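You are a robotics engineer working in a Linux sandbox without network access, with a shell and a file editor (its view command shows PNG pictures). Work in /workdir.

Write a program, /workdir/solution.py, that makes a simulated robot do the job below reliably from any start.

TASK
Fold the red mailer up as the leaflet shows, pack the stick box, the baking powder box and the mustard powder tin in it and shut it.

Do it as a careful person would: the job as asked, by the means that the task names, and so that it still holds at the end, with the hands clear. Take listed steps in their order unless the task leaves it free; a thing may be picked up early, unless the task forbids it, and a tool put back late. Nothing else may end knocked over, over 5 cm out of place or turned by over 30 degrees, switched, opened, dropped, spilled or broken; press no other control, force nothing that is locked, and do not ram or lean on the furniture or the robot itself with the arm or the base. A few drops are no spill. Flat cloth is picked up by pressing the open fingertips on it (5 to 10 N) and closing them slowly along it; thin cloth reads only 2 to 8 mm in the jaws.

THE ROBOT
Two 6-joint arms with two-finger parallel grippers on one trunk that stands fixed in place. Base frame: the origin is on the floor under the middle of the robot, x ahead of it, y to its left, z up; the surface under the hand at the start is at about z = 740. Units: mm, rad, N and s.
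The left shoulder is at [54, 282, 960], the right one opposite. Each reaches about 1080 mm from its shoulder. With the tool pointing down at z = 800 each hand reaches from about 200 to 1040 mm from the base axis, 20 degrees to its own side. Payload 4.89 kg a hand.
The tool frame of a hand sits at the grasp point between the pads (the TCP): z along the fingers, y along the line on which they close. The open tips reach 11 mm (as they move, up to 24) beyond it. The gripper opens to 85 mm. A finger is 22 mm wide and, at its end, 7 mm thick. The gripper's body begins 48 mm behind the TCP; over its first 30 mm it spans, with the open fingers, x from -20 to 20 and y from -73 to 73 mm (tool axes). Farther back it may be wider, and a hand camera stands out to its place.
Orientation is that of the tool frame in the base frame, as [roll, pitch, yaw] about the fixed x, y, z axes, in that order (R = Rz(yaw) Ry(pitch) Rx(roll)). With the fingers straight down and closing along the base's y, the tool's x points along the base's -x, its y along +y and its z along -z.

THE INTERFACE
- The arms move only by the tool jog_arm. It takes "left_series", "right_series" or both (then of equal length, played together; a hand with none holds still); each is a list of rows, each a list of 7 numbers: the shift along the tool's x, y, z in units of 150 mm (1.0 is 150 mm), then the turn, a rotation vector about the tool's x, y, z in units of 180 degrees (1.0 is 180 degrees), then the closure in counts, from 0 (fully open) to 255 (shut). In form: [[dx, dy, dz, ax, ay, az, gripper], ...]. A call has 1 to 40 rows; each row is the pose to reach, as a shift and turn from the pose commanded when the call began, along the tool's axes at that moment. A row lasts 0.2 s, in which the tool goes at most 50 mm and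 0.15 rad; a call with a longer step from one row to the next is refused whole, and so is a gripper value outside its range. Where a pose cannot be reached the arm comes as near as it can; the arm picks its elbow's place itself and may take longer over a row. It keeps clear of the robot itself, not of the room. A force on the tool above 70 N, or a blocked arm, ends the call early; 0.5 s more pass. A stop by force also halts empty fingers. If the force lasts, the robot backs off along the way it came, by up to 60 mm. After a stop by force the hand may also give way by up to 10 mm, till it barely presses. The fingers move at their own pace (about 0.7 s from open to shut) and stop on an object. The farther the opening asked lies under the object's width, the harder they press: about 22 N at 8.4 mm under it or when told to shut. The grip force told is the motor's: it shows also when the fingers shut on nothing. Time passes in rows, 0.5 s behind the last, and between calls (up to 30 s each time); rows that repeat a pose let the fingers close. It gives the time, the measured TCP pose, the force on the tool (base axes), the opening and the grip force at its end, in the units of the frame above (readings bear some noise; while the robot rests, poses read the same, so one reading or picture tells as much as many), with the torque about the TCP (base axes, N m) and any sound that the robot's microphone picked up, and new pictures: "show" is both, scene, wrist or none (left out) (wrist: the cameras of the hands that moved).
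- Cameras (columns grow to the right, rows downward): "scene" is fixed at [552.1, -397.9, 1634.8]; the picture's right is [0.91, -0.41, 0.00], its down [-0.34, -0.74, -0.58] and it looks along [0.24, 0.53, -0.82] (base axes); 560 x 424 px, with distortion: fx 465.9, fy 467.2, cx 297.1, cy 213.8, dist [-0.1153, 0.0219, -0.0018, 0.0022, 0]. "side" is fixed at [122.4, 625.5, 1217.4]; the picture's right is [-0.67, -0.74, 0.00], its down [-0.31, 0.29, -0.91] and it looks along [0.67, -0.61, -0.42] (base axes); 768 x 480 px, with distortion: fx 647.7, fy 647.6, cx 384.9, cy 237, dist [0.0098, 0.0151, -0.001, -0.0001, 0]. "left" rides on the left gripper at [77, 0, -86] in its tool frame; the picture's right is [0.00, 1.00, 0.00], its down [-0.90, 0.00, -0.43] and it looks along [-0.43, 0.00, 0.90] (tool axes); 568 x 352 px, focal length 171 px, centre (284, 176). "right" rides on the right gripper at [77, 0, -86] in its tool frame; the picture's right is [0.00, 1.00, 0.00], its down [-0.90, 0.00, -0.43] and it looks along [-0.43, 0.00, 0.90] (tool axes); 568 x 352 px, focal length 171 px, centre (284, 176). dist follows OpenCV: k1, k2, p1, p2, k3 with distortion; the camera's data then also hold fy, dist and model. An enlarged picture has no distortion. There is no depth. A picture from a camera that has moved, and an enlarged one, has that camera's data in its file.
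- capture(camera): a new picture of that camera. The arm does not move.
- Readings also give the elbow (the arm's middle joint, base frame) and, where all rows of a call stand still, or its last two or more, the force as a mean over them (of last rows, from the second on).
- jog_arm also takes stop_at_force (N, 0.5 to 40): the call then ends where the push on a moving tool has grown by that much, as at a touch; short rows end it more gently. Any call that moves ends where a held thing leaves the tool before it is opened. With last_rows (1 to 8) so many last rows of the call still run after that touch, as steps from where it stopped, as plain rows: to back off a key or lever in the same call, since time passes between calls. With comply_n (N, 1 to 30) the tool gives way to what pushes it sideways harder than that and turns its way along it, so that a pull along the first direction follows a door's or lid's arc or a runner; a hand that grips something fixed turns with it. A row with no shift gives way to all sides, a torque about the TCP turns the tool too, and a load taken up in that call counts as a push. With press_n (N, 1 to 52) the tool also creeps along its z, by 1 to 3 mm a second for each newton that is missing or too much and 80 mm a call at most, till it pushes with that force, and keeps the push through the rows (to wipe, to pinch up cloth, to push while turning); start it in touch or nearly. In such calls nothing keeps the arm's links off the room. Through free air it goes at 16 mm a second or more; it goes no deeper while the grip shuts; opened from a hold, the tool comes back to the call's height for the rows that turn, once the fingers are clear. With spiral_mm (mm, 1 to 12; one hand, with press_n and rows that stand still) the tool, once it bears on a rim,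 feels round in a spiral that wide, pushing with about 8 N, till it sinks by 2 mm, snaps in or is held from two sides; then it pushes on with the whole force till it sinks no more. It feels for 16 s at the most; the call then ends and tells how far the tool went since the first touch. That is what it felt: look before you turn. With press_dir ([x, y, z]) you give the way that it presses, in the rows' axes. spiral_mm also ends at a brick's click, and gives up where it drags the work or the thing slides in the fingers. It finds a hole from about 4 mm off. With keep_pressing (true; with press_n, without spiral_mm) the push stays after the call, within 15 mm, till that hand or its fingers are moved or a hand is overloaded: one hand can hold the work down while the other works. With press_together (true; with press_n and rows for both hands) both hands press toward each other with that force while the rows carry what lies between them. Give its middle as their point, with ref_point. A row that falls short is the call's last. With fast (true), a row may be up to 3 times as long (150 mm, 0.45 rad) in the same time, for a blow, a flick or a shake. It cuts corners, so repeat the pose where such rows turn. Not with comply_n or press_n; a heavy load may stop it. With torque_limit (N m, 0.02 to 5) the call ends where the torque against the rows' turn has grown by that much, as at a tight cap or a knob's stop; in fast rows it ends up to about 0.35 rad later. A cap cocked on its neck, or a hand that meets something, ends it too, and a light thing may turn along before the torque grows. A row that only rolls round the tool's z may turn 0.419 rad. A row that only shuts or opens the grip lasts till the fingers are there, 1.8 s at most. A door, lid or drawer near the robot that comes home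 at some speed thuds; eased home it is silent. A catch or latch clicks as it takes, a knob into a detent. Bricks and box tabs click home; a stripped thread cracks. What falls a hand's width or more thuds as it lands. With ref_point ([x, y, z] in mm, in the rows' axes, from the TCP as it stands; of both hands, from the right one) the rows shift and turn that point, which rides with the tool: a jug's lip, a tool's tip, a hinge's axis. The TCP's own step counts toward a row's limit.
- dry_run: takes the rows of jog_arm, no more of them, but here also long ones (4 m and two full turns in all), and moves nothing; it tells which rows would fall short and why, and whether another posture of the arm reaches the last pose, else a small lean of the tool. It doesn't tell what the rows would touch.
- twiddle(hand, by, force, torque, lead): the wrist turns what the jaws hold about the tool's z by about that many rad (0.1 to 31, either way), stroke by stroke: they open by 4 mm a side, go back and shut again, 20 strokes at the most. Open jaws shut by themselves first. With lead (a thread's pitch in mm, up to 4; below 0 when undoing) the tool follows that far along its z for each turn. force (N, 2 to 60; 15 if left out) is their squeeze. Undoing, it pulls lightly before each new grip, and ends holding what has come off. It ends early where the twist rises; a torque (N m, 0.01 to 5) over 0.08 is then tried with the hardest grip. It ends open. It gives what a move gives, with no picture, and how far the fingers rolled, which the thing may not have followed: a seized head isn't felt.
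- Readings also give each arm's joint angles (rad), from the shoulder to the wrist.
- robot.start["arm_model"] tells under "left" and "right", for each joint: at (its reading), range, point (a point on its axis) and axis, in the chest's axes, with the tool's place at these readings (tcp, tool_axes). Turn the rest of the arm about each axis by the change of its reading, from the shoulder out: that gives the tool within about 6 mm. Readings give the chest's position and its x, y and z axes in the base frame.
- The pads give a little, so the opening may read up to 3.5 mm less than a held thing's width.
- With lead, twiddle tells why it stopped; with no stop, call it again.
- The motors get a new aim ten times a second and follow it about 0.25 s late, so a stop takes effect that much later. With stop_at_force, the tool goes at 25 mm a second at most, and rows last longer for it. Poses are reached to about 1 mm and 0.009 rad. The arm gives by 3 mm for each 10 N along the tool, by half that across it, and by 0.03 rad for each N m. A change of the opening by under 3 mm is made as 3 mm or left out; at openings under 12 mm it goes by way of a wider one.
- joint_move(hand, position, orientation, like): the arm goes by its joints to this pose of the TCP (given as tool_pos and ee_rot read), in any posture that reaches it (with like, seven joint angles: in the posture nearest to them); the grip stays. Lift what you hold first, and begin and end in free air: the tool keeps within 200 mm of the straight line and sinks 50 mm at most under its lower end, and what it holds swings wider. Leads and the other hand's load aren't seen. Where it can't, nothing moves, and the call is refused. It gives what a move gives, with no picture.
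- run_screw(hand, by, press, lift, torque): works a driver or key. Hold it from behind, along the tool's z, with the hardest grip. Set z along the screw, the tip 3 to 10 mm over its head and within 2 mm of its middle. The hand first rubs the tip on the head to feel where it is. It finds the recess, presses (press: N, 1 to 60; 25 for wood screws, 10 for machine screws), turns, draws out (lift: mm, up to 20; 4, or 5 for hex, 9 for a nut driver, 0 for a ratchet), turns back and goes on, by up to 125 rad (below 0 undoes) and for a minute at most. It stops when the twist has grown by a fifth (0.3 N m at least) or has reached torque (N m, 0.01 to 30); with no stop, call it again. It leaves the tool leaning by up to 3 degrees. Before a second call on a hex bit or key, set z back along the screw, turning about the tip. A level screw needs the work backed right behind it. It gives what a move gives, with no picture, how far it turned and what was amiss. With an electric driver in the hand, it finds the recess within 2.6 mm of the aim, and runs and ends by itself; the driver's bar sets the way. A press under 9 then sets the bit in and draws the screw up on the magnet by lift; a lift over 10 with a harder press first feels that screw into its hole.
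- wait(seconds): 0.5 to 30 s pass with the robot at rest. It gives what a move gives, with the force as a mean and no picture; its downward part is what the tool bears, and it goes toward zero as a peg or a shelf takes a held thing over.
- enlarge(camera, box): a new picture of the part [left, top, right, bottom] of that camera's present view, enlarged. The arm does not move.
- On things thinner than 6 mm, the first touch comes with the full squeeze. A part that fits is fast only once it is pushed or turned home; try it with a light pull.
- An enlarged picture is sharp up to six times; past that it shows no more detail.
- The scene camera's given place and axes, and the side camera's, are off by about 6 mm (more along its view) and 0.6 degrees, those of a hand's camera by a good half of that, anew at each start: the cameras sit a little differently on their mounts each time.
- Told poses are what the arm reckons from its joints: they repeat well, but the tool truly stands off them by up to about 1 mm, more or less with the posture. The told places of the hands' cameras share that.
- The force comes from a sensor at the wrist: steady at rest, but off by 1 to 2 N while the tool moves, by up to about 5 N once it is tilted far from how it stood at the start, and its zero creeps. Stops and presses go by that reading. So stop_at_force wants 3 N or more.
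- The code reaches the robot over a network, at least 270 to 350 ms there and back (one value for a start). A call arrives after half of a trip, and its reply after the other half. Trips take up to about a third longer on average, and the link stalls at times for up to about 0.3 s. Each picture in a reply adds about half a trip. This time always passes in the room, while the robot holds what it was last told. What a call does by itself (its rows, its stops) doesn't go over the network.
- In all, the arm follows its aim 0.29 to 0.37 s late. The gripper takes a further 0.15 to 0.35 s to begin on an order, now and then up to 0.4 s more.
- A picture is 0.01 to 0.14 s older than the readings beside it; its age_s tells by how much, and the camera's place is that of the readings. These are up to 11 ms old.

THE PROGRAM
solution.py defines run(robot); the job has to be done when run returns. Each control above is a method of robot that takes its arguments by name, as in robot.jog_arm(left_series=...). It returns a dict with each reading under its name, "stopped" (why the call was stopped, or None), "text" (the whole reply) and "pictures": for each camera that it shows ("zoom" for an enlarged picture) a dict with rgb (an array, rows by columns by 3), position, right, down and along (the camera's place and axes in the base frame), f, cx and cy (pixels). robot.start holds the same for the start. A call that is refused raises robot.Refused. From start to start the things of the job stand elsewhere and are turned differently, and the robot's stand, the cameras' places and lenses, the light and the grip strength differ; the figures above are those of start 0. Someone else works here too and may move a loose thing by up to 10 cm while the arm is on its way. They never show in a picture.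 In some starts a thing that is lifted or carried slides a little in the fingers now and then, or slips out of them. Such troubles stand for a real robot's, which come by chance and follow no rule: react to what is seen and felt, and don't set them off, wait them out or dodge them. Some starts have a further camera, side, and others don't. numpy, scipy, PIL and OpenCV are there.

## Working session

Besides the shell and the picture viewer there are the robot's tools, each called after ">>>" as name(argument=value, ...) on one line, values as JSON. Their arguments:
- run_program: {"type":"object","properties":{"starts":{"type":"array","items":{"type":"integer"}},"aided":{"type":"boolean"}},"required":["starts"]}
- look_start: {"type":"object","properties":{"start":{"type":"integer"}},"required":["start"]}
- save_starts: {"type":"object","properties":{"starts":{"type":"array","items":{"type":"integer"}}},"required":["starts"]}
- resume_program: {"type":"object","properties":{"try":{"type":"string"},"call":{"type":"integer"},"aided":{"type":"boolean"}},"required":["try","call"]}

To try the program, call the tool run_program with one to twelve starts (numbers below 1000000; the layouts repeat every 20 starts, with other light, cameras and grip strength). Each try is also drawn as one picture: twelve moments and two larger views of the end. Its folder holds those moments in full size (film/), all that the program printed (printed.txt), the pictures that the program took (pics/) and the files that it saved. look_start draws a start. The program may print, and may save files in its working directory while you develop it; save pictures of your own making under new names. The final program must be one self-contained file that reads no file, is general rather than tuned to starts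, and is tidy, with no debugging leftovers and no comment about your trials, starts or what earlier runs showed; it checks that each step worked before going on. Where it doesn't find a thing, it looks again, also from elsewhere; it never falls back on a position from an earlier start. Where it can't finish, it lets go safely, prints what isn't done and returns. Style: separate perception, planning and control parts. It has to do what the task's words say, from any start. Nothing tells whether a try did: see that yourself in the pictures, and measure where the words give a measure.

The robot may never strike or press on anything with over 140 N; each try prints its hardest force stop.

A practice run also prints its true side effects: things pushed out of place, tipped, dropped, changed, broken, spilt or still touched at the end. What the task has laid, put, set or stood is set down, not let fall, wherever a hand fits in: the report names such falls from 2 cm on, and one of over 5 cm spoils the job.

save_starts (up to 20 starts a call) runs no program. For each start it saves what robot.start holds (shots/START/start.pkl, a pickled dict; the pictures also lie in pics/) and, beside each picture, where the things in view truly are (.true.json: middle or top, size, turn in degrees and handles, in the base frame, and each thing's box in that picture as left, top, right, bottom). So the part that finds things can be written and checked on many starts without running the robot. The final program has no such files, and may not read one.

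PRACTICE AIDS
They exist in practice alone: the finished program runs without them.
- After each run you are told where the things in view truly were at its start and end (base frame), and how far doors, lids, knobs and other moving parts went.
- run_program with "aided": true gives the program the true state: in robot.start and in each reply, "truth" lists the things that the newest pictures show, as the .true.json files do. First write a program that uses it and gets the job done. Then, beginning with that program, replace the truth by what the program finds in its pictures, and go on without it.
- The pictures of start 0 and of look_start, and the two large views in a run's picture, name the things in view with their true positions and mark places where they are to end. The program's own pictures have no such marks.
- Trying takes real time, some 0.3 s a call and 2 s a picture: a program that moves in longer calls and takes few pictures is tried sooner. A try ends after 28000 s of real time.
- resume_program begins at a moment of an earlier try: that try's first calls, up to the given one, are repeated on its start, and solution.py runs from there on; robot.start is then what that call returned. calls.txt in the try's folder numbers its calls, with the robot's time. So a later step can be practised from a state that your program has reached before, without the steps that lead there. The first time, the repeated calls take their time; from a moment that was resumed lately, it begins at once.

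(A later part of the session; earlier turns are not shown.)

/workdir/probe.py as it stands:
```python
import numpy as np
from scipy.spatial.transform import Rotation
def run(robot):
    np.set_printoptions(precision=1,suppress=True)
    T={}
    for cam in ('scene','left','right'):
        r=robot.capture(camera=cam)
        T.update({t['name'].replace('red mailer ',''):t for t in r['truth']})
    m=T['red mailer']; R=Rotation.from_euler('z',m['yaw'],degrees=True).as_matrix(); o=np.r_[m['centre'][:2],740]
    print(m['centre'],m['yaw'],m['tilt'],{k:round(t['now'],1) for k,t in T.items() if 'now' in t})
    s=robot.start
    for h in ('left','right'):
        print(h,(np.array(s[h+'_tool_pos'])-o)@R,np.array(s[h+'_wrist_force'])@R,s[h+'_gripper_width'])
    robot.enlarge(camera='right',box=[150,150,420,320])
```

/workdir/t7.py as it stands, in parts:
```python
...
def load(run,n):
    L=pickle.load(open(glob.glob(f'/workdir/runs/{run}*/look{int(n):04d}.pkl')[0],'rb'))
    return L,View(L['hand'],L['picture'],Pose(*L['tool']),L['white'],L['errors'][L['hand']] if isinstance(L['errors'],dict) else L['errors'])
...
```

View /tmp/v.png

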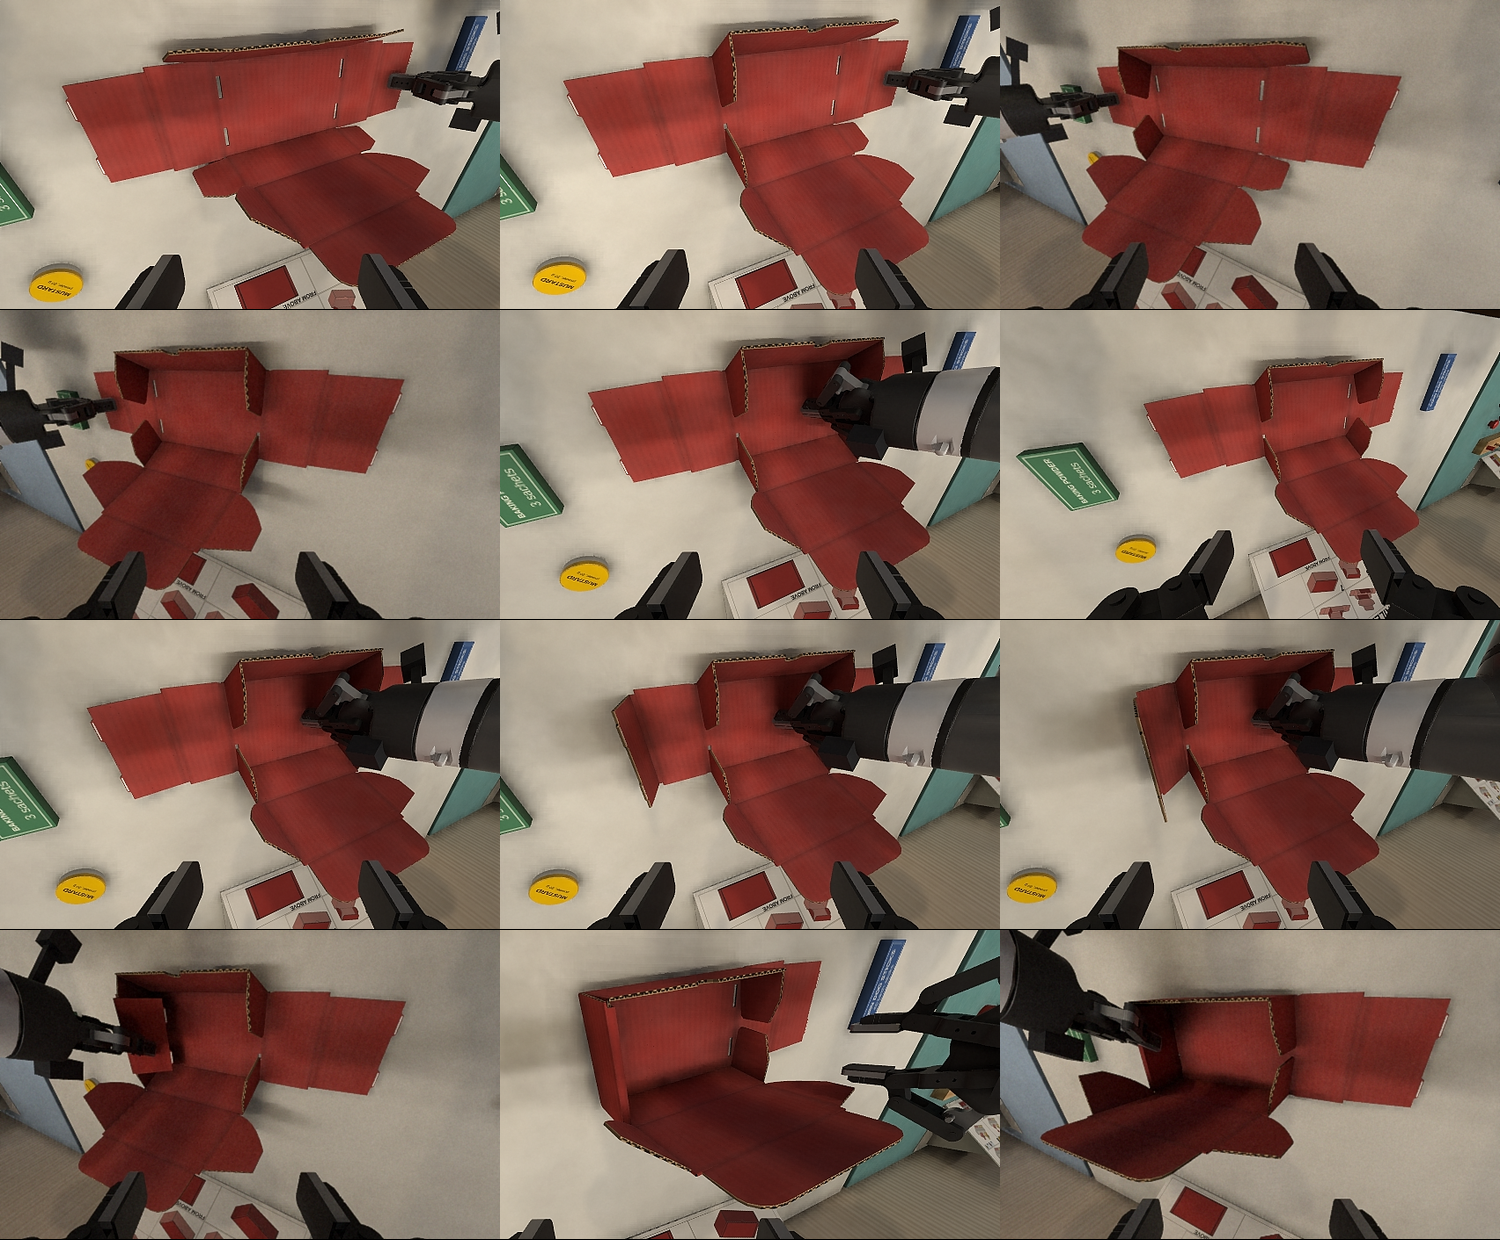

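```bash
cd /workdir && cp probe.py solution.py && awk '{printf "%s:%s:%s ", $1,$2,substr($4,1,1)}' runs/107_start114/calls.txt | cut -d' ' -f55-135; for r in runs/08[0-8]*/ runs/10[56]*/; do grep -l "flap didn't come up" $r/log.txt 2>/dev/null; done
```

```text
55:135.1:j 56:137.3:j 57:144.1:j 58:147.3:j 59:151.9:j 60:152.2:e 61:154.5:j 62:155.9:j 63:161.3:j 64:164.3:j 65:164.7:e 66:168.4:j 67:171.4:j 68:177.6:j 69:186.5:j 70:192.1:j 71:195.5:j 72:200.7:j 73:202.7:j 74:203.0:e 75:210.5:j 76:211.8:j 77:214.4:j 78:216.3:j 79:221.7:j 80:222.1:e 81:225.7:j 82:227.1:j 83:230.2:j 84:232.0:j 85:233.8:j 86:235.6:j 87:236.9:j 88:241.7:j 89:249.7:j 90:252.9:j 91:255.9:j 92:256.3:e 93:258.4:j 94:259.8:j 95:261.2:j 96:265.8:j 97:272.0:j 98:272.4:e 99:280.1:j 100:281.5:j 101:284.0:j 102:286.0:j 103:291.4:j 104:291.8:e 105:295.5:j 106:296.8:j 107:300.0:j 108:301.8:j 109:303.5:j 110:305.4:j 111:312.3:j 112:314.8:j 113:322.8:j 114:325.9:j 115:329.1:j 116:329.4:e 117:333.2:j 118:334.5:j 119:337.1:j 120:339.1:j 121:340.5:j 122:342.7:j 123:348.9:j 124:349.4:e 125:353.0:j 126:355.8:j 127:357.1:j 128:364.4:j 129:366.5:j 130:368.5:j 131:369.9:j 132:372.8:j 133:373.2:e 134:376.1:j 135:377.5:j
```

>>> resume_program(try="107_start116", call=205, aided=true)

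```text
start 116: the program ran to its end; ended at 524 s after 4 calls; force stops 0; side effects: gift box is still touched; gift box right inner is still touched; picture: runs/108_start116/film.png
truly, at the start (base frame, mm): red mailer middle [536.0, 28.0, 741.0], turned -26.0 degrees; stick box middle [472.0, 356.0, 749.0], turned -137.0 degrees; red mailer inside top [538.0, 31.0, 743.0], turned -26.0 degrees; baking powder box middle [531.0, -299.0, 749.0], turned 120.0 degrees; mustard powder tin middle [674.0, -203.0, 749.0], turned -157.0 degrees; red mailer left lid wing middle [516.0, 237.0, 741.0], turned to 0.0 degrees (shut 90.0, open 0.0); red mailer left back ear middle [468.0, 160.0, 741.0], turned to 0.0 degrees (shut 90.0, open 0.0); red mailer lid middle [616.0, 187.0, 741.0], turned to -0.0 degrees (shut 90.0, open 0.0); red mailer back wall middle [577.0, 108.0, 741.0], turned to -0.0 degrees (shut 90.0, open 0.0); red mailer tuck flap middle [654.0, 263.0, 741.0], turned to -0.0 degrees (shut 90.0, open 0.0); red mailer left outer wall middle [418.0, 86.0, 741.0], turned to -0.0 degrees (shut 90.0, open 0.0); red mailer right front ear middle [604.0, -105.0, 741.0], turned to -0.0 degrees (shut 90.0, open 0.0); red mailer left wall top middle [385.0, 103.0, 741.0], turned to -0.0 degrees (shut 90.0, open 0.0); red mailer left inner wall middle [353.0, 119.0, 741.0], turned to -0.0 degrees (shut 90.0, open 0.0); red mailer right inner wall middle [720.0, -64.0, 741.0], turned to 0.0 degrees (shut 90.0, open 0.0); red mailer right lid wing middle [716.0, 138.0, 741.0], turned to 0.0 degrees (shut 90.0, open 0.0)
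truly, at the end (base frame, mm): red mailer middle [509.0, 2.0, 741.0], turned -88.0 degrees; stick box middle [478.0, 377.0, 749.0], turned 180.0 degrees; red mailer inside top [513.0, 3.0, 743.0], turned -88.0 degrees; baking powder box middle [540.0, -333.0, 749.0], turned -180.0 degrees; mustard powder tin middle [679.0, -333.0, 749.0], turned -150.0 degrees; red mailer right inner wall middle [515.0, -192.0, 767.0], turned to 33.0 degrees (shut 90.0, open 0.0); red mailer front wall middle [441.0, 0.0, 773.0], turned to 69.2 degrees (shut 90.0, open 0.0); red mailer back wall middle [580.0, 5.0, 772.0], turned to 64.0 degrees (shut 90.0, open 0.0); red mailer left front ear middle [461.0, 99.0, 780.0], turned to 83.5 degrees (shut 90.0, open 0.0); red mailer left back ear middle [554.0, 102.0, 781.0], turned to 83.6 degrees (shut 90.0, open 0.0); red mailer right wall top middle [514.0, -166.0, 742.0], turned to 13.5 degrees (shut 90.0, open 0.0); red mailer left outer wall middle [505.0, 134.0, 742.0], turned to 0.1 degrees (shut 90.0, open 0.0); red mailer right outer wall middle [513.0, -129.0, 741.0], turned to -0.0 degrees (shut 90.0, open 0.0); red mailer right front ear middle [468.0, -96.0, 780.0], turned to 85.4 degrees (shut 90.0, open 0.0); red mailer right back ear middle [560.0, -94.0, 781.0], turned to 83.7 degrees (shut 90.0, open 0.0); red mailer lid middle [609.0, 6.0, 855.0], turned to 11.2 degrees (shut 90.0, open 0.0)
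truly, parts that move: red mailer left lid wing turns from 90 (shut) to 0 (open) degrees: 0 at the start, 0 to 0.2 on the way, 0.1 at the end; red mailer left back ear turns from 90 (shut) to 0 (open) degrees: 0 at the start, -16 to 160.3 on the way, 83.6 at the end; red mailer lid turns from 90 (shut) to 0 (open) degrees: -0 at the start, -0 to 29 on the way, 11.2 at the end; red mailer back wall turns from 90 (shut) to 0 (open) degrees: -0 at the start, -0.1 to 147.1 on the way, 64 at the end; red mailer tuck flap turns from 90 (shut) to 0 (open) degrees: -0 at the start, -0 to 0.3 on the way, 0.2 at the end; red mailer left outer wall turns from 90 (shut) to 0 (open) degrees: -0 at the start, -0 to 0.1 on the way, 0.1 at the end; red mailer right front ear turns from 90 (shut) to 0 (open) degrees: -0 at the start, -11.6 to 162.6 on the way, 85.4 at the end; red mailer left wall top turns from 90 (shut) to 0 (open) degrees: -0 at the start, -0.8 to -0 on the way, -0.6 at the end
[509.0, 2.0, 741.0] -88.0 0 {'right inner wall': 32.6, 'front wall': 69.2, 'back wall': 64.0, 'left front ear': 83.5, 'left back ear': 83.6, 'right wall top': 13.9, 'left outer wall': 0.1, 'right outer wall': -0.0, 'right front ear': 85.4, 'right back ear': 83.7, 'lid': 11.2}
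left [-25.1  -2.   28.4] [-1.2 -3.2 40.2] 0.0
right [227.8 -11.6  73. ] [ 5.9 -2.3  4.2] 0.0
```

>>> resume_program(try="107_start116", call=206, aided=true)

```text
start 116: the program ran to its end; ended at 526 s after 4 calls; force stops 0; side effects: gift box is still touched; picture: runs/109_start116/film.png
truly, at the start (base frame, mm): red mailer middle [536.0, 28.0, 741.0], turned -26.0 degrees; stick box middle [472.0, 356.0, 749.0], turned -137.0 degrees; red mailer inside top [538.0, 31.0, 743.0], turned -26.0 degrees; baking powder box middle [531.0, -299.0, 749.0], turned 120.0 degrees; mustard powder tin middle [674.0, -203.0, 749.0], turned -157.0 degrees; red mailer left lid wing middle [516.0, 237.0, 741.0], turned to 0.0 degrees (shut 90.0, open 0.0); red mailer left back ear middle [468.0, 160.0, 741.0], turned to 0.0 degrees (shut 90.0, open 0.0); red mailer lid middle [616.0, 187.0, 741.0], turned to -0.0 degrees (shut 90.0, open 0.0); red mailer back wall middle [577.0, 108.0, 741.0], turned to -0.0 degrees (shut 90.0, open 0.0); red mailer tuck flap middle [654.0, 263.0, 741.0], turned to -0.0 degrees (shut 90.0, open 0.0); red mailer left outer wall middle [418.0, 86.0, 741.0], turned to -0.0 degrees (shut 90.0, open 0.0); red mailer right front ear middle [604.0, -105.0, 741.0], turned to -0.0 degrees (shut 90.0, open 0.0); red mailer left wall top middle [385.0, 103.0, 741.0], turned to -0.0 degrees (shut 90.0, open 0.0); red mailer left inner wall middle [353.0, 119.0, 741.0], turned to -0.0 degrees (shut 90.0, open 0.0); red mailer right inner wall middle [720.0, -64.0, 741.0], turned to 0.0 degrees (shut 90.0, open 0.0); red mailer right lid wing middle [716.0, 138.0, 741.0], turned to 0.0 degrees (shut 90.0, open 0.0)
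truly, at the end (base frame, mm): red mailer middle [509.0, 2.0, 741.0], turned -88.0 degrees; stick box middle [478.0, 377.0, 749.0], turned 180.0 degrees; red mailer inside top [513.0, 3.0, 743.0], turned -88.0 degrees; baking powder box middle [540.0, -333.0, 749.0], turned -180.0 degrees; mustard powder tin middle [679.0, -333.0, 749.0], turned -150.0 degrees; red mailer front wall middle [441.0, 0.0, 773.0], turned to 69.2 degrees (shut 90.0, open 0.0); red mailer back wall middle [580.0, 5.0, 772.0], turned to 64.0 degrees (shut 90.0, open 0.0); red mailer right inner wall middle [515.0, -202.0, 747.0], turned to 10.5 degrees (shut 90.0, open 0.0); red mailer left front ear middle [461.0, 99.0, 780.0], turned to 83.5 degrees (shut 90.0, open 0.0); red mailer left back ear middle [554.0, 102.0, 781.0], turned to 83.6 degrees (shut 90.0, open 0.0); red mailer left outer wall middle [505.0, 134.0, 742.0], turned to 0.1 degrees (shut 90.0, open 0.0); red mailer right wall top middle [514.0, -166.0, 742.0], turned to -1.3 degrees (shut 90.0, open 0.0); red mailer right front ear middle [468.0, -96.0, 780.0], turned to 85.4 degrees (shut 90.0, open 0.0); red mailer right back ear middle [560.0, -94.0, 781.0], turned to 83.7 degrees (shut 90.0, open 0.0); red mailer lid middle [609.0, 6.0, 855.0], turned to 11.2 degrees (shut 90.0, open 0.0); red mailer right outer wall middle [513.0, -129.0, 742.0], turned to 0.1 degrees (shut 90.0, open 0.0)
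truly, parts that move: red mailer left lid wing turns from 90 (shut) to 0 (open) degrees: 0 at the start, 0 to 0 on the way, 0 at the end; red mailer left back ear turns from 90 (shut) to 0 (open) degrees: 0 at the start, 0 to 83.6 on the way, 83.6 at the end; red mailer lid turns from 90 (shut) to 0 (open) degrees: -0 at the start, -0 to 11.2 on the way, 11.2 at the end; red mailer back wall turns from 90 (shut) to 0 (open) degrees: -0 at the start, -0 to 64 on the way, 64 at the end; red mailer tuck flap turns from 90 (shut) to 0 (open) degrees: -0 at the start, -0 to -0 on the way, -0 at the end; red mailer left outer wall turns from 90 (shut) to 0 (open) degrees: -0 at the start, -0 to 0.1 on the way, 0.1 at the end; red mailer right front ear turns from 90 (shut) to 0 (open) degrees: -0 at the start, -0 to 85.4 on the way, 85.4 at the end; red mailer left wall top turns from 90 (shut) to 0 (open) degrees: -0 at the start, -0 to -0 on the way, -0 at the end
[509.0, 2.0, 741.0] -88.0 0 {'front wall': 69.2, 'back wall': 64.0, 'right inner wall': 10.5, 'left front ear': 83.5, 'left back ear': 83.6, 'left outer wall': 0.1, 'right wall top': -1.3, 'right front ear': 85.4, 'right back ear': 83.7, 'lid': 11.2, 'right outer wall': 0.1}
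left [-25.1  -2.   28.3] [-1.2 -3.1 40.6] 0.0
right [251.1 -11.6  76.7] [-0.5 -0.8 -0.1] 0.0
```

>>> resume_program(try="107_start116", call=207, aided=true)

```text
start 116: the program ran to its end; ended at 529 s after 4 calls; force stops 1, the hardest at 70 N; side effects: gift box is still touched; picture: runs/110_start116/film.png
truly, at the start (base frame, mm): red mailer middle [536.0, 28.0, 741.0], turned -26.0 degrees; stick box middle [472.0, 356.0, 749.0], turned -137.0 degrees; red mailer inside top [538.0, 31.0, 743.0], turned -26.0 degrees; baking powder box middle [531.0, -299.0, 749.0], turned 120.0 degrees; mustard powder tin middle [674.0, -203.0, 749.0], turned -157.0 degrees; red mailer left lid wing middle [516.0, 237.0, 741.0], turned to 0.0 degrees (shut 90.0, open 0.0); red mailer left back ear middle [468.0, 160.0, 741.0], turned to 0.0 degrees (shut 90.0, open 0.0); red mailer lid middle [616.0, 187.0, 741.0], turned to -0.0 degrees (shut 90.0, open 0.0); red mailer back wall middle [577.0, 108.0, 741.0], turned to -0.0 degrees (shut 90.0, open 0.0); red mailer tuck flap middle [654.0, 263.0, 741.0], turned to -0.0 degrees (shut 90.0, open 0.0); red mailer left outer wall middle [418.0, 86.0, 741.0], turned to -0.0 degrees (shut 90.0, open 0.0); red mailer right front ear middle [604.0, -105.0, 741.0], turned to -0.0 degrees (shut 90.0, open 0.0); red mailer left wall top middle [385.0, 103.0, 741.0], turned to -0.0 degrees (shut 90.0, open 0.0); red mailer left inner wall middle [353.0, 119.0, 741.0], turned to -0.0 degrees (shut 90.0, open 0.0); red mailer right inner wall middle [720.0, -64.0, 741.0], turned to 0.0 degrees (shut 90.0, open 0.0); red mailer right lid wing middle [716.0, 138.0, 741.0], turned to 0.0 degrees (shut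 90.0, open 0.0)
truly, at the end (base frame, mm): red mailer middle [509.0, 5.0, 741.0], turned -88.0 degrees; stick box middle [478.0, 377.0, 749.0], turned 180.0 degrees; red mailer inside top [513.0, 5.0, 743.0], turned -88.0 degrees; baking powder box middle [540.0, -333.0, 749.0], turned -180.0 degrees; mustard powder tin middle [679.0, -333.0, 749.0], turned -150.0 degrees; red mailer right inner wall middle [516.0, -200.0, 748.0], turned to 11.8 degrees (shut 90.0, open 0.0); red mailer front wall middle [441.0, 2.0, 773.0], turned to 69.2 degrees (shut 90.0, open 0.0); red mailer back wall middle [580.0, 7.0, 772.0], turned to 64.0 degrees (shut 90.0, open 0.0); red mailer right wall top middle [515.0, -164.0, 742.0], turned to 0.3 degrees (shut 90.0, open 0.0); red mailer left front ear middle [461.0, 101.0, 780.0], turned to 83.4 degrees (shut 90.0, open 0.0); red mailer left back ear middle [554.0, 104.0, 781.0], turned to 83.5 degrees (shut 90.0, open 0.0); red mailer left outer wall middle [505.0, 136.0, 742.0], turned to 0.2 degrees (shut 90.0, open 0.0); red mailer right outer wall middle [514.0, -127.0, 742.0], turned to 0.0 degrees (shut 90.0, open 0.0); red mailer right front ear middle [468.0, -94.0, 780.0], turned to 85.4 degrees (shut 90.0, open 0.0); red mailer right back ear middle [561.0, -91.0, 781.0], turned to 83.6 degrees (shut 90.0, open 0.0); red mailer lid middle [609.0, 8.0, 855.0], turned to 11.2 degrees (shut 90.0, open 0.0)
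truly, parts that move: red mailer left lid wing turns from 90 (shut) to 0 (open) degrees: 0 at the start, 0 to 0 on the way, 0 at the end; red mailer left back ear turns from 90 (shut) to 0 (open) degrees: 0 at the start, 0 to 83.6 on the way, 83.5 at the end; red mailer lid turns from 90 (shut) to 0 (open) degrees: -0 at the start, -0 to 11.2 on the way, 11.2 at the end; red mailer back wall turns from 90 (shut) to 0 (open) degrees: -0 at the start, -0 to 64 on the way, 64 at the end; red mailer tuck flap turns from 90 (shut) to 0 (open) degrees: -0 at the start, -0 to -0 on the way, -0 at the end; red mailer left outer wall turns from 90 (shut) to 0 (open) degrees: -0 at the start, -0 to 0.2 on the way, 0.2 at the end; red mailer right front ear turns from 90 (shut) to 0 (open) degrees: -0 at the start, -0 to 85.4 on the way, 85.4 at the end; red mailer left wall top turns from 90 (shut) to 0 (open) degrees: -0 at the start, -0 to -0 on the way, -0 at the end
[509.0, 5.0, 741.0] -88.0 0 {'right inner wall': 11.8, 'front wall': 69.2, 'back wall': 64.0, 'right wall top': 0.3, 'left front ear': 83.4, 'left back ear': 83.5, 'left outer wall': 0.2, 'right outer wall': 0.0, 'right front ear': 85.4, 'right back ear': 83.6, 'lid': 11.2}
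left [-23.5  -2.2  29.1] [-0.2 -1.2  1. ] 0.0
right [247.9 -11.4  26.9] [-0.5 -0.3  0. ] 0.0
```

```bash
cd /workdir && cp final_b.py solution.py && cat > hf.py <<'EOF'
import pickle,glob,re,sys,numpy as np
np.set_printoptions(precision=0,suppress=True,linewidth=200)
for r in sorted(sum((glob.glob(f'runs/{a}*') for a in sys.argv[1:]),[])):
    try: f=open(r+'/states.pkl','rb')
    except: continue
    S={}
    try:
        while True:
            n,name,s=pickle.load(f); S[n]=s
    except EOFError: pass
    for l in open(r+'/log.txt'):
        m=re.match(r'\[(\d+)\] > pry (\w+) (.*)',l)
        if m:
            n=int(m[1]); h=m[2]; o='left' if h=='right' else 'right'
            row=[]
            for k in range(n+1,n+11):
                if k in S:
                    R=S[k]['readings']; F=np.array(R[o+'_wrist_force']); G=np.array(R[h+'_wrist_force'])
                    row.append(f'{F[2]:.0f},{np.hypot(*F[:2]):.0f}/{np.linalg.norm(G):.0f}')
            print(r[5:],m[3][:8].ljust(8),' '.join(x.rjust(9) for x in row))
EOF
python3 hf.py 106 105 | sort -k2,2 | cut -c1-140
```

```text
105_start1 ('inner'    -1,0/1    -0,1/1    -0,0/1    -0,1/2     1,8/9     1,8/8    -0,1/1    -1,1/2    -1,1/1    -1,0/2
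105_start1 ('inner'    42,2/1    42,3/1    42,2/1    42,2/1   41,3/15    41,3/6    42,3/1    41,4/1    41,4/2    41,4/2
105_start3 ('inner'    -1,1/1    -1,1/0    -1,1/1    -1,4/3     0,9/9    0,10/9    -1,1/0    -0,2/1    -1,1/1    -1,1/3
105_start3 ('inner'    40,4/1    40,4/1    40,4/3    40,4/3   40,4/14    40,4/7    40,4/1    40,5/2    40,5/1    40,4/1
105_start4 ('inner'     0,2/1     0,2/0    -0,2/1    -1,2/0    -1,8/8    -0,9/8    -1,1/1    -1,2/2    -1,2/0    -1,2/2
105_start4 ('inner'    41,4/1    40,4/0    41,4/2    40,4/2   40,4/15    40,4/6    41,4/1    41,4/2    41,4/2    41,4/2
105_start9 ('inner'    40,4/2    40,4/1    40,3/2    40,4/4   40,3/14    40,4/6    40,4/1    40,4/1    40,4/2    40,4/3
106_start1 ('inner'    -0,0/2     0,1/1    -1,0/2    -0,1/1     0,8/9    -1,6/6    -1,1/2    -1,1/2    -1,0/1    -1,0/1
106_start1 ('inner'    41,3/1    41,3/1    41,3/1    42,3/2   42,3/12    42,4/7    42,3/1    42,3/1    42,4/1    41,3/2
106_start14 ('inner'    -1,1/1    -1,1/1    -1,1/1    -1,1/0    -1,7/8    -1,4/4    -1,1/0    -1,2/1    -1,1/1    -1,1/2
106_start14 ('inner'    40,5/1    40,5/1    40,5/2    40,4/1   40,4/14    40,5/7    40,4/1    40,5/2    40,5/1    41,5/1
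106_start3 ('inner'    -1,1/0    -1,1/1    -1,1/1    -1,3/2   -0,9/10    -0,7/5    -1,1/1    -1,2/2    -1,1/1    -1,1/3
106_start3 ('inner'    40,5/1    40,5/1    40,5/2    40,5/4   40,5/14    40,5/7    40,5/1    40,5/1    40,5/1    40,5/1
106_start4 ('inner'     1,1/1     1,1/1     1,1/1     1,2/1     2,8/8     2,9/7     1,1/1     1,2/1     1,2/1     2,2/2
106_start4 ('inner'    39,3/1    40,3/0    40,3/2    39,3/3   39,3/13    40,3/7    40,3/1    40,3/1    39,3/1    39,3/2
106_start7 ('inner'    -2,1/1    -3,0/2    -3,1/1    -3,0/2    -2,6/8    -2,4/5    -3,0/2    -2,1/3    -2,1/2    -2,1/3
106_start7 ('inner'    40,7/1    40,7/0    40,7/2    40,7/2   40,6/13    39,6/9    40,7/1    40,7/1    40,7/1    40,6/3
106_start9 ('inner'    -1,1/1    -1,0/0    -1,1/1    -1,1/1    1,8/10     1,6/6    -2,1/0    -1,1/2    -1,1/1    -2,1/1
106_start9 ('inner'    40,4/1    40,4/2    39,3/1    40,4/3   40,3/14    40,4/6    40,4/2    40,4/0    40,4/1    40,4/4
105_start1 ('wing',    42,1/1    41,1/1    41,1/2    41,1/4   41,1/15    41,1/3    41,1/1    41,1/2    41,1/2    41,1/2
105_start3 ('wing',    40,5/1    41,6/1    40,5/1    40,5/6   40,5/13    40,5/4    40,5/1    40,5/1    40,4/1    40,4/1
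105_start4 ('wing',    40,4/0    40,4/1    40,3/2    40,3/5   40,3/15    39,2/7    40,3/0    40,2/2    40,3/1    40,2/2
105_start9 ('wing',    40,3/1    40,3/1    40,3/2    39,2/7   39,2/15    39,2/4    39,2/2    39,2/0    39,2/1    40,2/4
106_start1 ('wing',    41,3/1    41,2/1    41,3/1    41,2/2   42,2/14    41,2/8    42,2/1    42,2/1    41,2/2    41,2/3
106_start14 ('wing',    41,5/1    41,4/1    41,4/2    41,4/2   41,3/15    41,3/6    42,4/1    41,3/2    41,3/0    41,3/2
106_start3 ('wing',    40,4/0    40,4/1    40,4/1    40,4/5   40,4/15    40,4/4    40,4/1    40,4/1    40,4/1    40,4/1
106_start4 ('wing',    39,3/0    40,3/0    40,2/2    40,2/1   40,3/14    40,2/7    40,3/1    40,3/2    39,3/0    40,2/1
106_start7 ('wing',    40,4/1    41,5/1    40,4/1    40,4/3   40,4/14    40,4/3    40,4/1    40,5/2    40,4/1    40,4/3
106_start9 ('wing',    39,3/1    39,2/2    40,2/3    40,2/8   40,2/12    39,1/6    39,1/1    39,2/1    39,2/2    39,2/3
105_start1 front 1     44,2/1    44,3/2    44,2/0    44,2/1   43,2/14   45,1/20   44,4/16    44,4/1    44,4/4    44,4/1
105_start3 front -1    46,4/1    46,4/1    46,4/1    46,3/4   45,3/15   44,1/21   43,5/16    44,4/1    43,4/4    44,4/1
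105_start4 front -1    46,3/1    46,4/1    46,3/2    45,4/1   45,2/15   44,1/19   45,6/14    46,5/1    46,6/4    46,5/1
105_start9 front -1    45,3/1    45,3/1    45,3/1    45,3/1   43,1/14   45,1/22   44,5/16    44,4/1    44,4/4    45,4/1
106_start1 front 1     44,3/1    44,4/1    44,3/1    44,3/3   43,3/14   45,2/21   44,5/14    45,5/1    44,5/4    45,4/1
106_start14 front 1     45,2/1    45,3/1    45,3/1    44,3/8   44,2/14   43,3/22    45,5/9    46,4/1    45,4/4    46,4/1
106_start3 front -1    46,3/1    46,3/1    45,3/2    46,3/5   45,2/15   44,0/21   44,5/17    44,4/1    44,5/4    44,4/1
106_start4 front -1    44,3/1    44,4/1    44,3/3    44,3/1   43,2/16   44,1/19   43,5/15    44,5/1    44,5/4    44,4/1
106_start7 front -1    44,4/1    44,4/1    44,4/2    44,4/2   43,3/15   43,2/21   44,2/16    44,1/0    45,1/4    45,1/0
106_start9 front -1    46,2/1    47,3/1    46,2/1    47,2/2   46,2/16   45,1/23   44,5/16    45,4/1    45,3/5    45,3/1
```

```bash
cd /workdir && cat probe.py > solution.py && echo "    print(s['text'][:600])" >> solution.py
```

```text
(no output)
```

>>> resume_program(try="107_start114", call=87, aided=true)

```text
start 114: the program ran to its end; ended at 239 s after 4 calls; force stops 1, the hardest at 70 N; side effects: gift box is still touched; picture: runs/111_start114/film.png
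truly, at the start (base frame, mm): red mailer middle [797.0, -51.0, 741.0], turned 106.0 degrees; stick box middle [818.0, 357.0, 749.0], turned 171.0 degrees; red mailer inside top [794.0, -52.0, 743.0], turned 106.0 degrees; baking powder box middle [817.0, -434.0, 749.0], turned 171.0 degrees; mustard powder tin middle [697.0, -380.0, 749.0], turned 0.0 degrees; red mailer right inner wall middle [742.0, 146.0, 741.0], turned to 0.0 degrees (shut 90.0, open 0.0); red mailer right wall top middle [752.0, 112.0, 741.0], turned to 0.0 degrees (shut 90.0, open 0.0); red mailer right outer wall middle [762.0, 76.0, 741.0], turned to -0.0 degrees (shut 90.0, open 0.0); red mailer right back ear middle [680.0, 41.0, 741.0], turned to 0.0 degrees (shut 90.0, open 0.0); red mailer right front ear middle [850.0, 88.0, 741.0], turned to -0.0 degrees (shut 90.0, open 0.0); red mailer left lid wing middle [656.0, -207.0, 741.0], turned to 0.0 degrees (shut 90.0, open 0.0); red mailer right lid wing middle [595.0, 8.0, 741.0], turned to 0.0 degrees (shut 90.0, open 0.0); red mailer tuck flap middle [544.0, -122.0, 741.0], turned to -0.0 degrees (shut 90.0, open 0.0); red mailer lid middle [626.0, -99.0, 741.0], turned to -0.0 degrees (shut 90.0, open 0.0); red mailer left back ear middle [745.0, -191.0, 741.0], turned to 0.0 degrees (shut 90.0, open 0.0); red mailer back wall middle [711.0, -75.0, 741.0], turned to -0.0 degrees (shut 90.0, open 0.0)
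truly, at the end (base frame, mm): red mailer middle [640.0, 5.0, 741.0], turned -89.0 degrees; stick box middle [818.0, 357.0, 749.0], turned 171.0 degrees; red mailer inside top [644.0, 5.0, 743.0], turned -89.0 degrees; baking powder box middle [817.0, -434.0, 749.0], turned 171.0 degrees; mustard powder tin middle [697.0, -380.0, 749.0], turned 0.0 degrees; red mailer front wall middle [551.0, 3.0, 742.0], turned to 0.3 degrees (shut 90.0, open 0.0); red mailer back wall middle [731.0, 7.0, 742.0], turned to 0.0 degrees (shut 90.0, open 0.0); red mailer right front ear middle [555.0, -117.0, 742.0], turned to 0.3 degrees (shut 90.0, open 0.0); red mailer right outer wall middle [644.0, -127.0, 742.0], turned to 0.5 degrees (shut 90.0, open 0.0); red mailer right back ear middle [732.0, -113.0, 742.0], turned to 0.5 degrees (shut 90.0, open 0.0); red mailer right wall top middle [644.0, -164.0, 742.0], turned to -0.0 degrees (shut 90.0, open 0.0); red mailer lid middle [819.0, 9.0, 742.0], turned to -0.1 degrees (shut 90.0, open 0.0); red mailer left front ear middle [549.0, 123.0, 742.0], turned to 0.3 degrees (shut 90.0, open 0.0); red mailer left back ear middle [726.0, 127.0, 742.0], turned to 0.3 degrees (shut 90.0, open 0.0); red mailer left outer wall middle [637.0, 137.0, 742.0], turned to 0.2 degrees (shut 90.0, open 0.0); red mailer right lid wing middle [821.0, -92.0, 761.0], turned to 53.4 degrees (shut 90.0, open 0.0)
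truly, parts that move: red mailer right inner wall turns from 90 (shut) to 0 (open) degrees: 0 at the start, 0 to 0 on the way, -0 at the end; red mailer right wall top turns from 90 (shut) to 0 (open) degrees: 0 at the start, 0 to 0 on the way, -0 at the end; red mailer right outer wall turns from 90 (shut) to 0 (open) degrees: -0 at the start, -0 to 0.5 on the way, 0.5 at the end; red mailer right back ear turns from 90 (shut) to 0 (open) degrees: 0 at the start, 0 to 0.5 on the way, 0.5 at the end; red mailer right front ear turns from 90 (shut) to 0 (open) degrees: -0 at the start, -0 to 0.3 on the way, 0.3 at the end; red mailer left lid wing turns from 90 (shut) to 0 (open) degrees: 0 at the start, 0 to 0.2 on the way, 0.2 at the end; red mailer right lid wing turns from 90 (shut) to 0 (open) degrees: 0 at the start, 0 to 106.2 on the way, 53.4 at the end; red mailer tuck flap turns from 90 (shut) to 0 (open) degrees: -0 at the start, -0 to 0.3 on the way, 0.3 at the end
[640.0, 5.0, 741.0] -89.0 0 {'front wall': 0.3, 'back wall': 0.0, 'right front ear': 0.3, 'right outer wall': 0.5, 'right back ear': 0.5, 'right wall top': -0.0, 'lid': -0.1, 'left front ear': 0.3, 'left back ear': 0.3, 'left outer wall': 0.2, 'right lid wing': 53.5}
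left [  26.2 -134.8   18. ] [-0.2 -0.3  0.1] 0.0
right [24.  30.7 23.3] [ 1.7 -0.6  1.7] 0.0
clock: 236.9
left_tool_pos: [505.7, -23.5, 758.0]
left_ee_rot: [3.14, -0.017, -3.119]
left_wrist_force: [-0.3, 0.2, 0.1]
left_wrist_torque: [-0.04, -0.05, 0.0]
left_gripper_width: 0.0
left_gripper_force: 29.2
left_joint angles: [0.565, 0.656, 0.0, 1.766, 2.407, 1.562, 0.588]
left_elbow: [275.0, 274.9, 1297.0]
right_tool_pos: [671.1, -18.5, 763.3]
right_ee_rot: [-2.354, -0.009, 1.071]
right_wrist_force: [-0.6, -1.7, 1.7]
right_wrist_torque: [0.08, 0.1, -0.04]
right_gripper_width: 0.0
right_gripper_force: 0.1
right_joint angles: [0.232, 1.091, 0.0, 0.909, 1.361, 1.072, 2.133]
right_elbow: [425.0
```

```bash
cd /workdir && cat probe.py > solution.py && echo "    print(s['stopped'])" >> solution.py
```

```text
(no output)
```

>>> resume_program(try="107_start114", call=86, aided=true)

```text
start 114: the program ran to its end; ended at 238 s after 4 calls; force stops 0; side effects: gift box is still touched; gift box front is still touched; picture: runs/112_start114/film.png
truly, at the start (base frame, mm): red mailer middle [797.0, -51.0, 741.0], turned 106.0 degrees; stick box middle [818.0, 357.0, 749.0], turned 171.0 degrees; red mailer inside top [794.0, -52.0, 743.0], turned 106.0 degrees; baking powder box middle [817.0, -434.0, 749.0], turned 171.0 degrees; mustard powder tin middle [697.0, -380.0, 749.0], turned 0.0 degrees; red mailer right inner wall middle [742.0, 146.0, 741.0], turned to 0.0 degrees (shut 90.0, open 0.0); red mailer right wall top middle [752.0, 112.0, 741.0], turned to 0.0 degrees (shut 90.0, open 0.0); red mailer right outer wall middle [762.0, 76.0, 741.0], turned to -0.0 degrees (shut 90.0, open 0.0); red mailer right back ear middle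 [680.0, 41.0, 741.0], turned to 0.0 degrees (shut 90.0, open 0.0); red mailer right front ear middle [850.0, 88.0, 741.0], turned to -0.0 degrees (shut 90.0, open 0.0); red mailer left lid wing middle [656.0, -207.0, 741.0], turned to 0.0 degrees (shut 90.0, open 0.0); red mailer right lid wing middle [595.0, 8.0, 741.0], turned to 0.0 degrees (shut 90.0, open 0.0); red mailer tuck flap middle [544.0, -122.0, 741.0], turned to -0.0 degrees (shut 90.0, open 0.0); red mailer lid middle [626.0, -99.0, 741.0], turned to -0.0 degrees (shut 90.0, open 0.0); red mailer left back ear middle [745.0, -191.0, 741.0], turned to 0.0 degrees (shut 90.0, open 0.0); red mailer back wall middle [711.0, -75.0, 741.0], turned to -0.0 degrees (shut 90.0, open 0.0)
truly, at the end (base frame, mm): red mailer middle [637.0, 5.0, 741.0], turned -88.0 degrees; stick box middle [818.0, 357.0, 749.0], turned 171.0 degrees; red mailer inside top [641.0, 5.0, 743.0], turned -88.0 degrees; baking powder box middle [817.0, -434.0, 749.0], turned 171.0 degrees; mustard powder tin middle [697.0, -380.0, 749.0], turned 0.0 degrees; red mailer front wall middle [547.0, 2.0, 741.0], turned to -0.1 degrees (shut 90.0, open 0.0); red mailer back wall middle [727.0, 8.0, 741.0], turned to 0.0 degrees (shut 90.0, open 0.0); red mailer right front ear middle [552.0, -118.0, 741.0], turned to 0.1 degrees (shut 90.0, open 0.0); red mailer right back ear middle [729.0, -112.0, 742.0], turned to 0.2 degrees (shut 90.0, open 0.0); red mailer right outer wall middle [641.0, -127.0, 742.0], turned to 0.0 degrees (shut 90.0, open 0.0); red mailer right wall top middle [642.0, -164.0, 742.0], turned to -0.0 degrees (shut 90.0, open 0.0); red mailer lid middle [815.0, 10.0, 742.0], turned to -0.0 degrees (shut 90.0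, open 0.0); red mailer left front ear middle [545.0, 122.0, 742.0], turned to 0.1 degrees (shut 90.0, open 0.0); red mailer left back ear middle [722.0, 128.0, 742.0], turned to 0.1 degrees (shut 90.0, open 0.0); red mailer left outer wall middle [633.0, 137.0, 742.0], turned to 0.0 degrees (shut 90.0, open 0.0); red mailer right lid wing middle [818.0, -91.0, 762.0], turned to 53.7 degrees (shut 90.0, open 0.0)
truly, parts that move: red mailer right inner wall turns from 90 (shut) to 0 (open) degrees: 0 at the start, 0 to 0 on the way, -0 at the end; red mailer right wall top turns from 90 (shut) to 0 (open) degrees: 0 at the start, 0 to 0 on the way, -0 at the end; red mailer right outer wall turns from 90 (shut) to 0 (open) degrees: -0 at the start, -0 to -0 on the way, 0 at the end; red mailer right back ear turns from 90 (shut) to 0 (open) degrees: 0 at the start, 0 to 0.2 on the way, 0.2 at the end; red mailer right front ear turns from 90 (shut) to 0 (open) degrees: -0 at the start, -0 to 0.1 on the way, 0.1 at the end; red mailer left lid wing turns from 90 (shut) to 0 (open) degrees: 0 at the start, 0 to 0.2 on the way, 0.2 at the end; red mailer right lid wing turns from 90 (shut) to 0 (open) degrees: 0 at the start, 0 to 106.2 on the way, 53.7 at the end; red mailer tuck flap turns from 90 (shut) to 0 (open) degrees: -0 at the start, -0 to 0.3 on the way, 0.3 at the end
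[637.0, 5.0, 741.0] -88.0 0 {'front wall': -0.1, 'back wall': 0.0, 'right front ear': 0.1, 'right back ear': 0.2, 'right outer wall': 0.0, 'right wall top': -0.0, 'lid': -0.0, 'left front ear': 0.1, 'left back ear': 0.1, 'left outer wall': 0.0, 'right lid wing': 53.7}
left [  23.9 -134.5   18.9] [ -1.2 -19.6   2.9] 0.0
right [24.5 30.6 22.4] [ 0.7  0.1 43.8] 0.0
None
```

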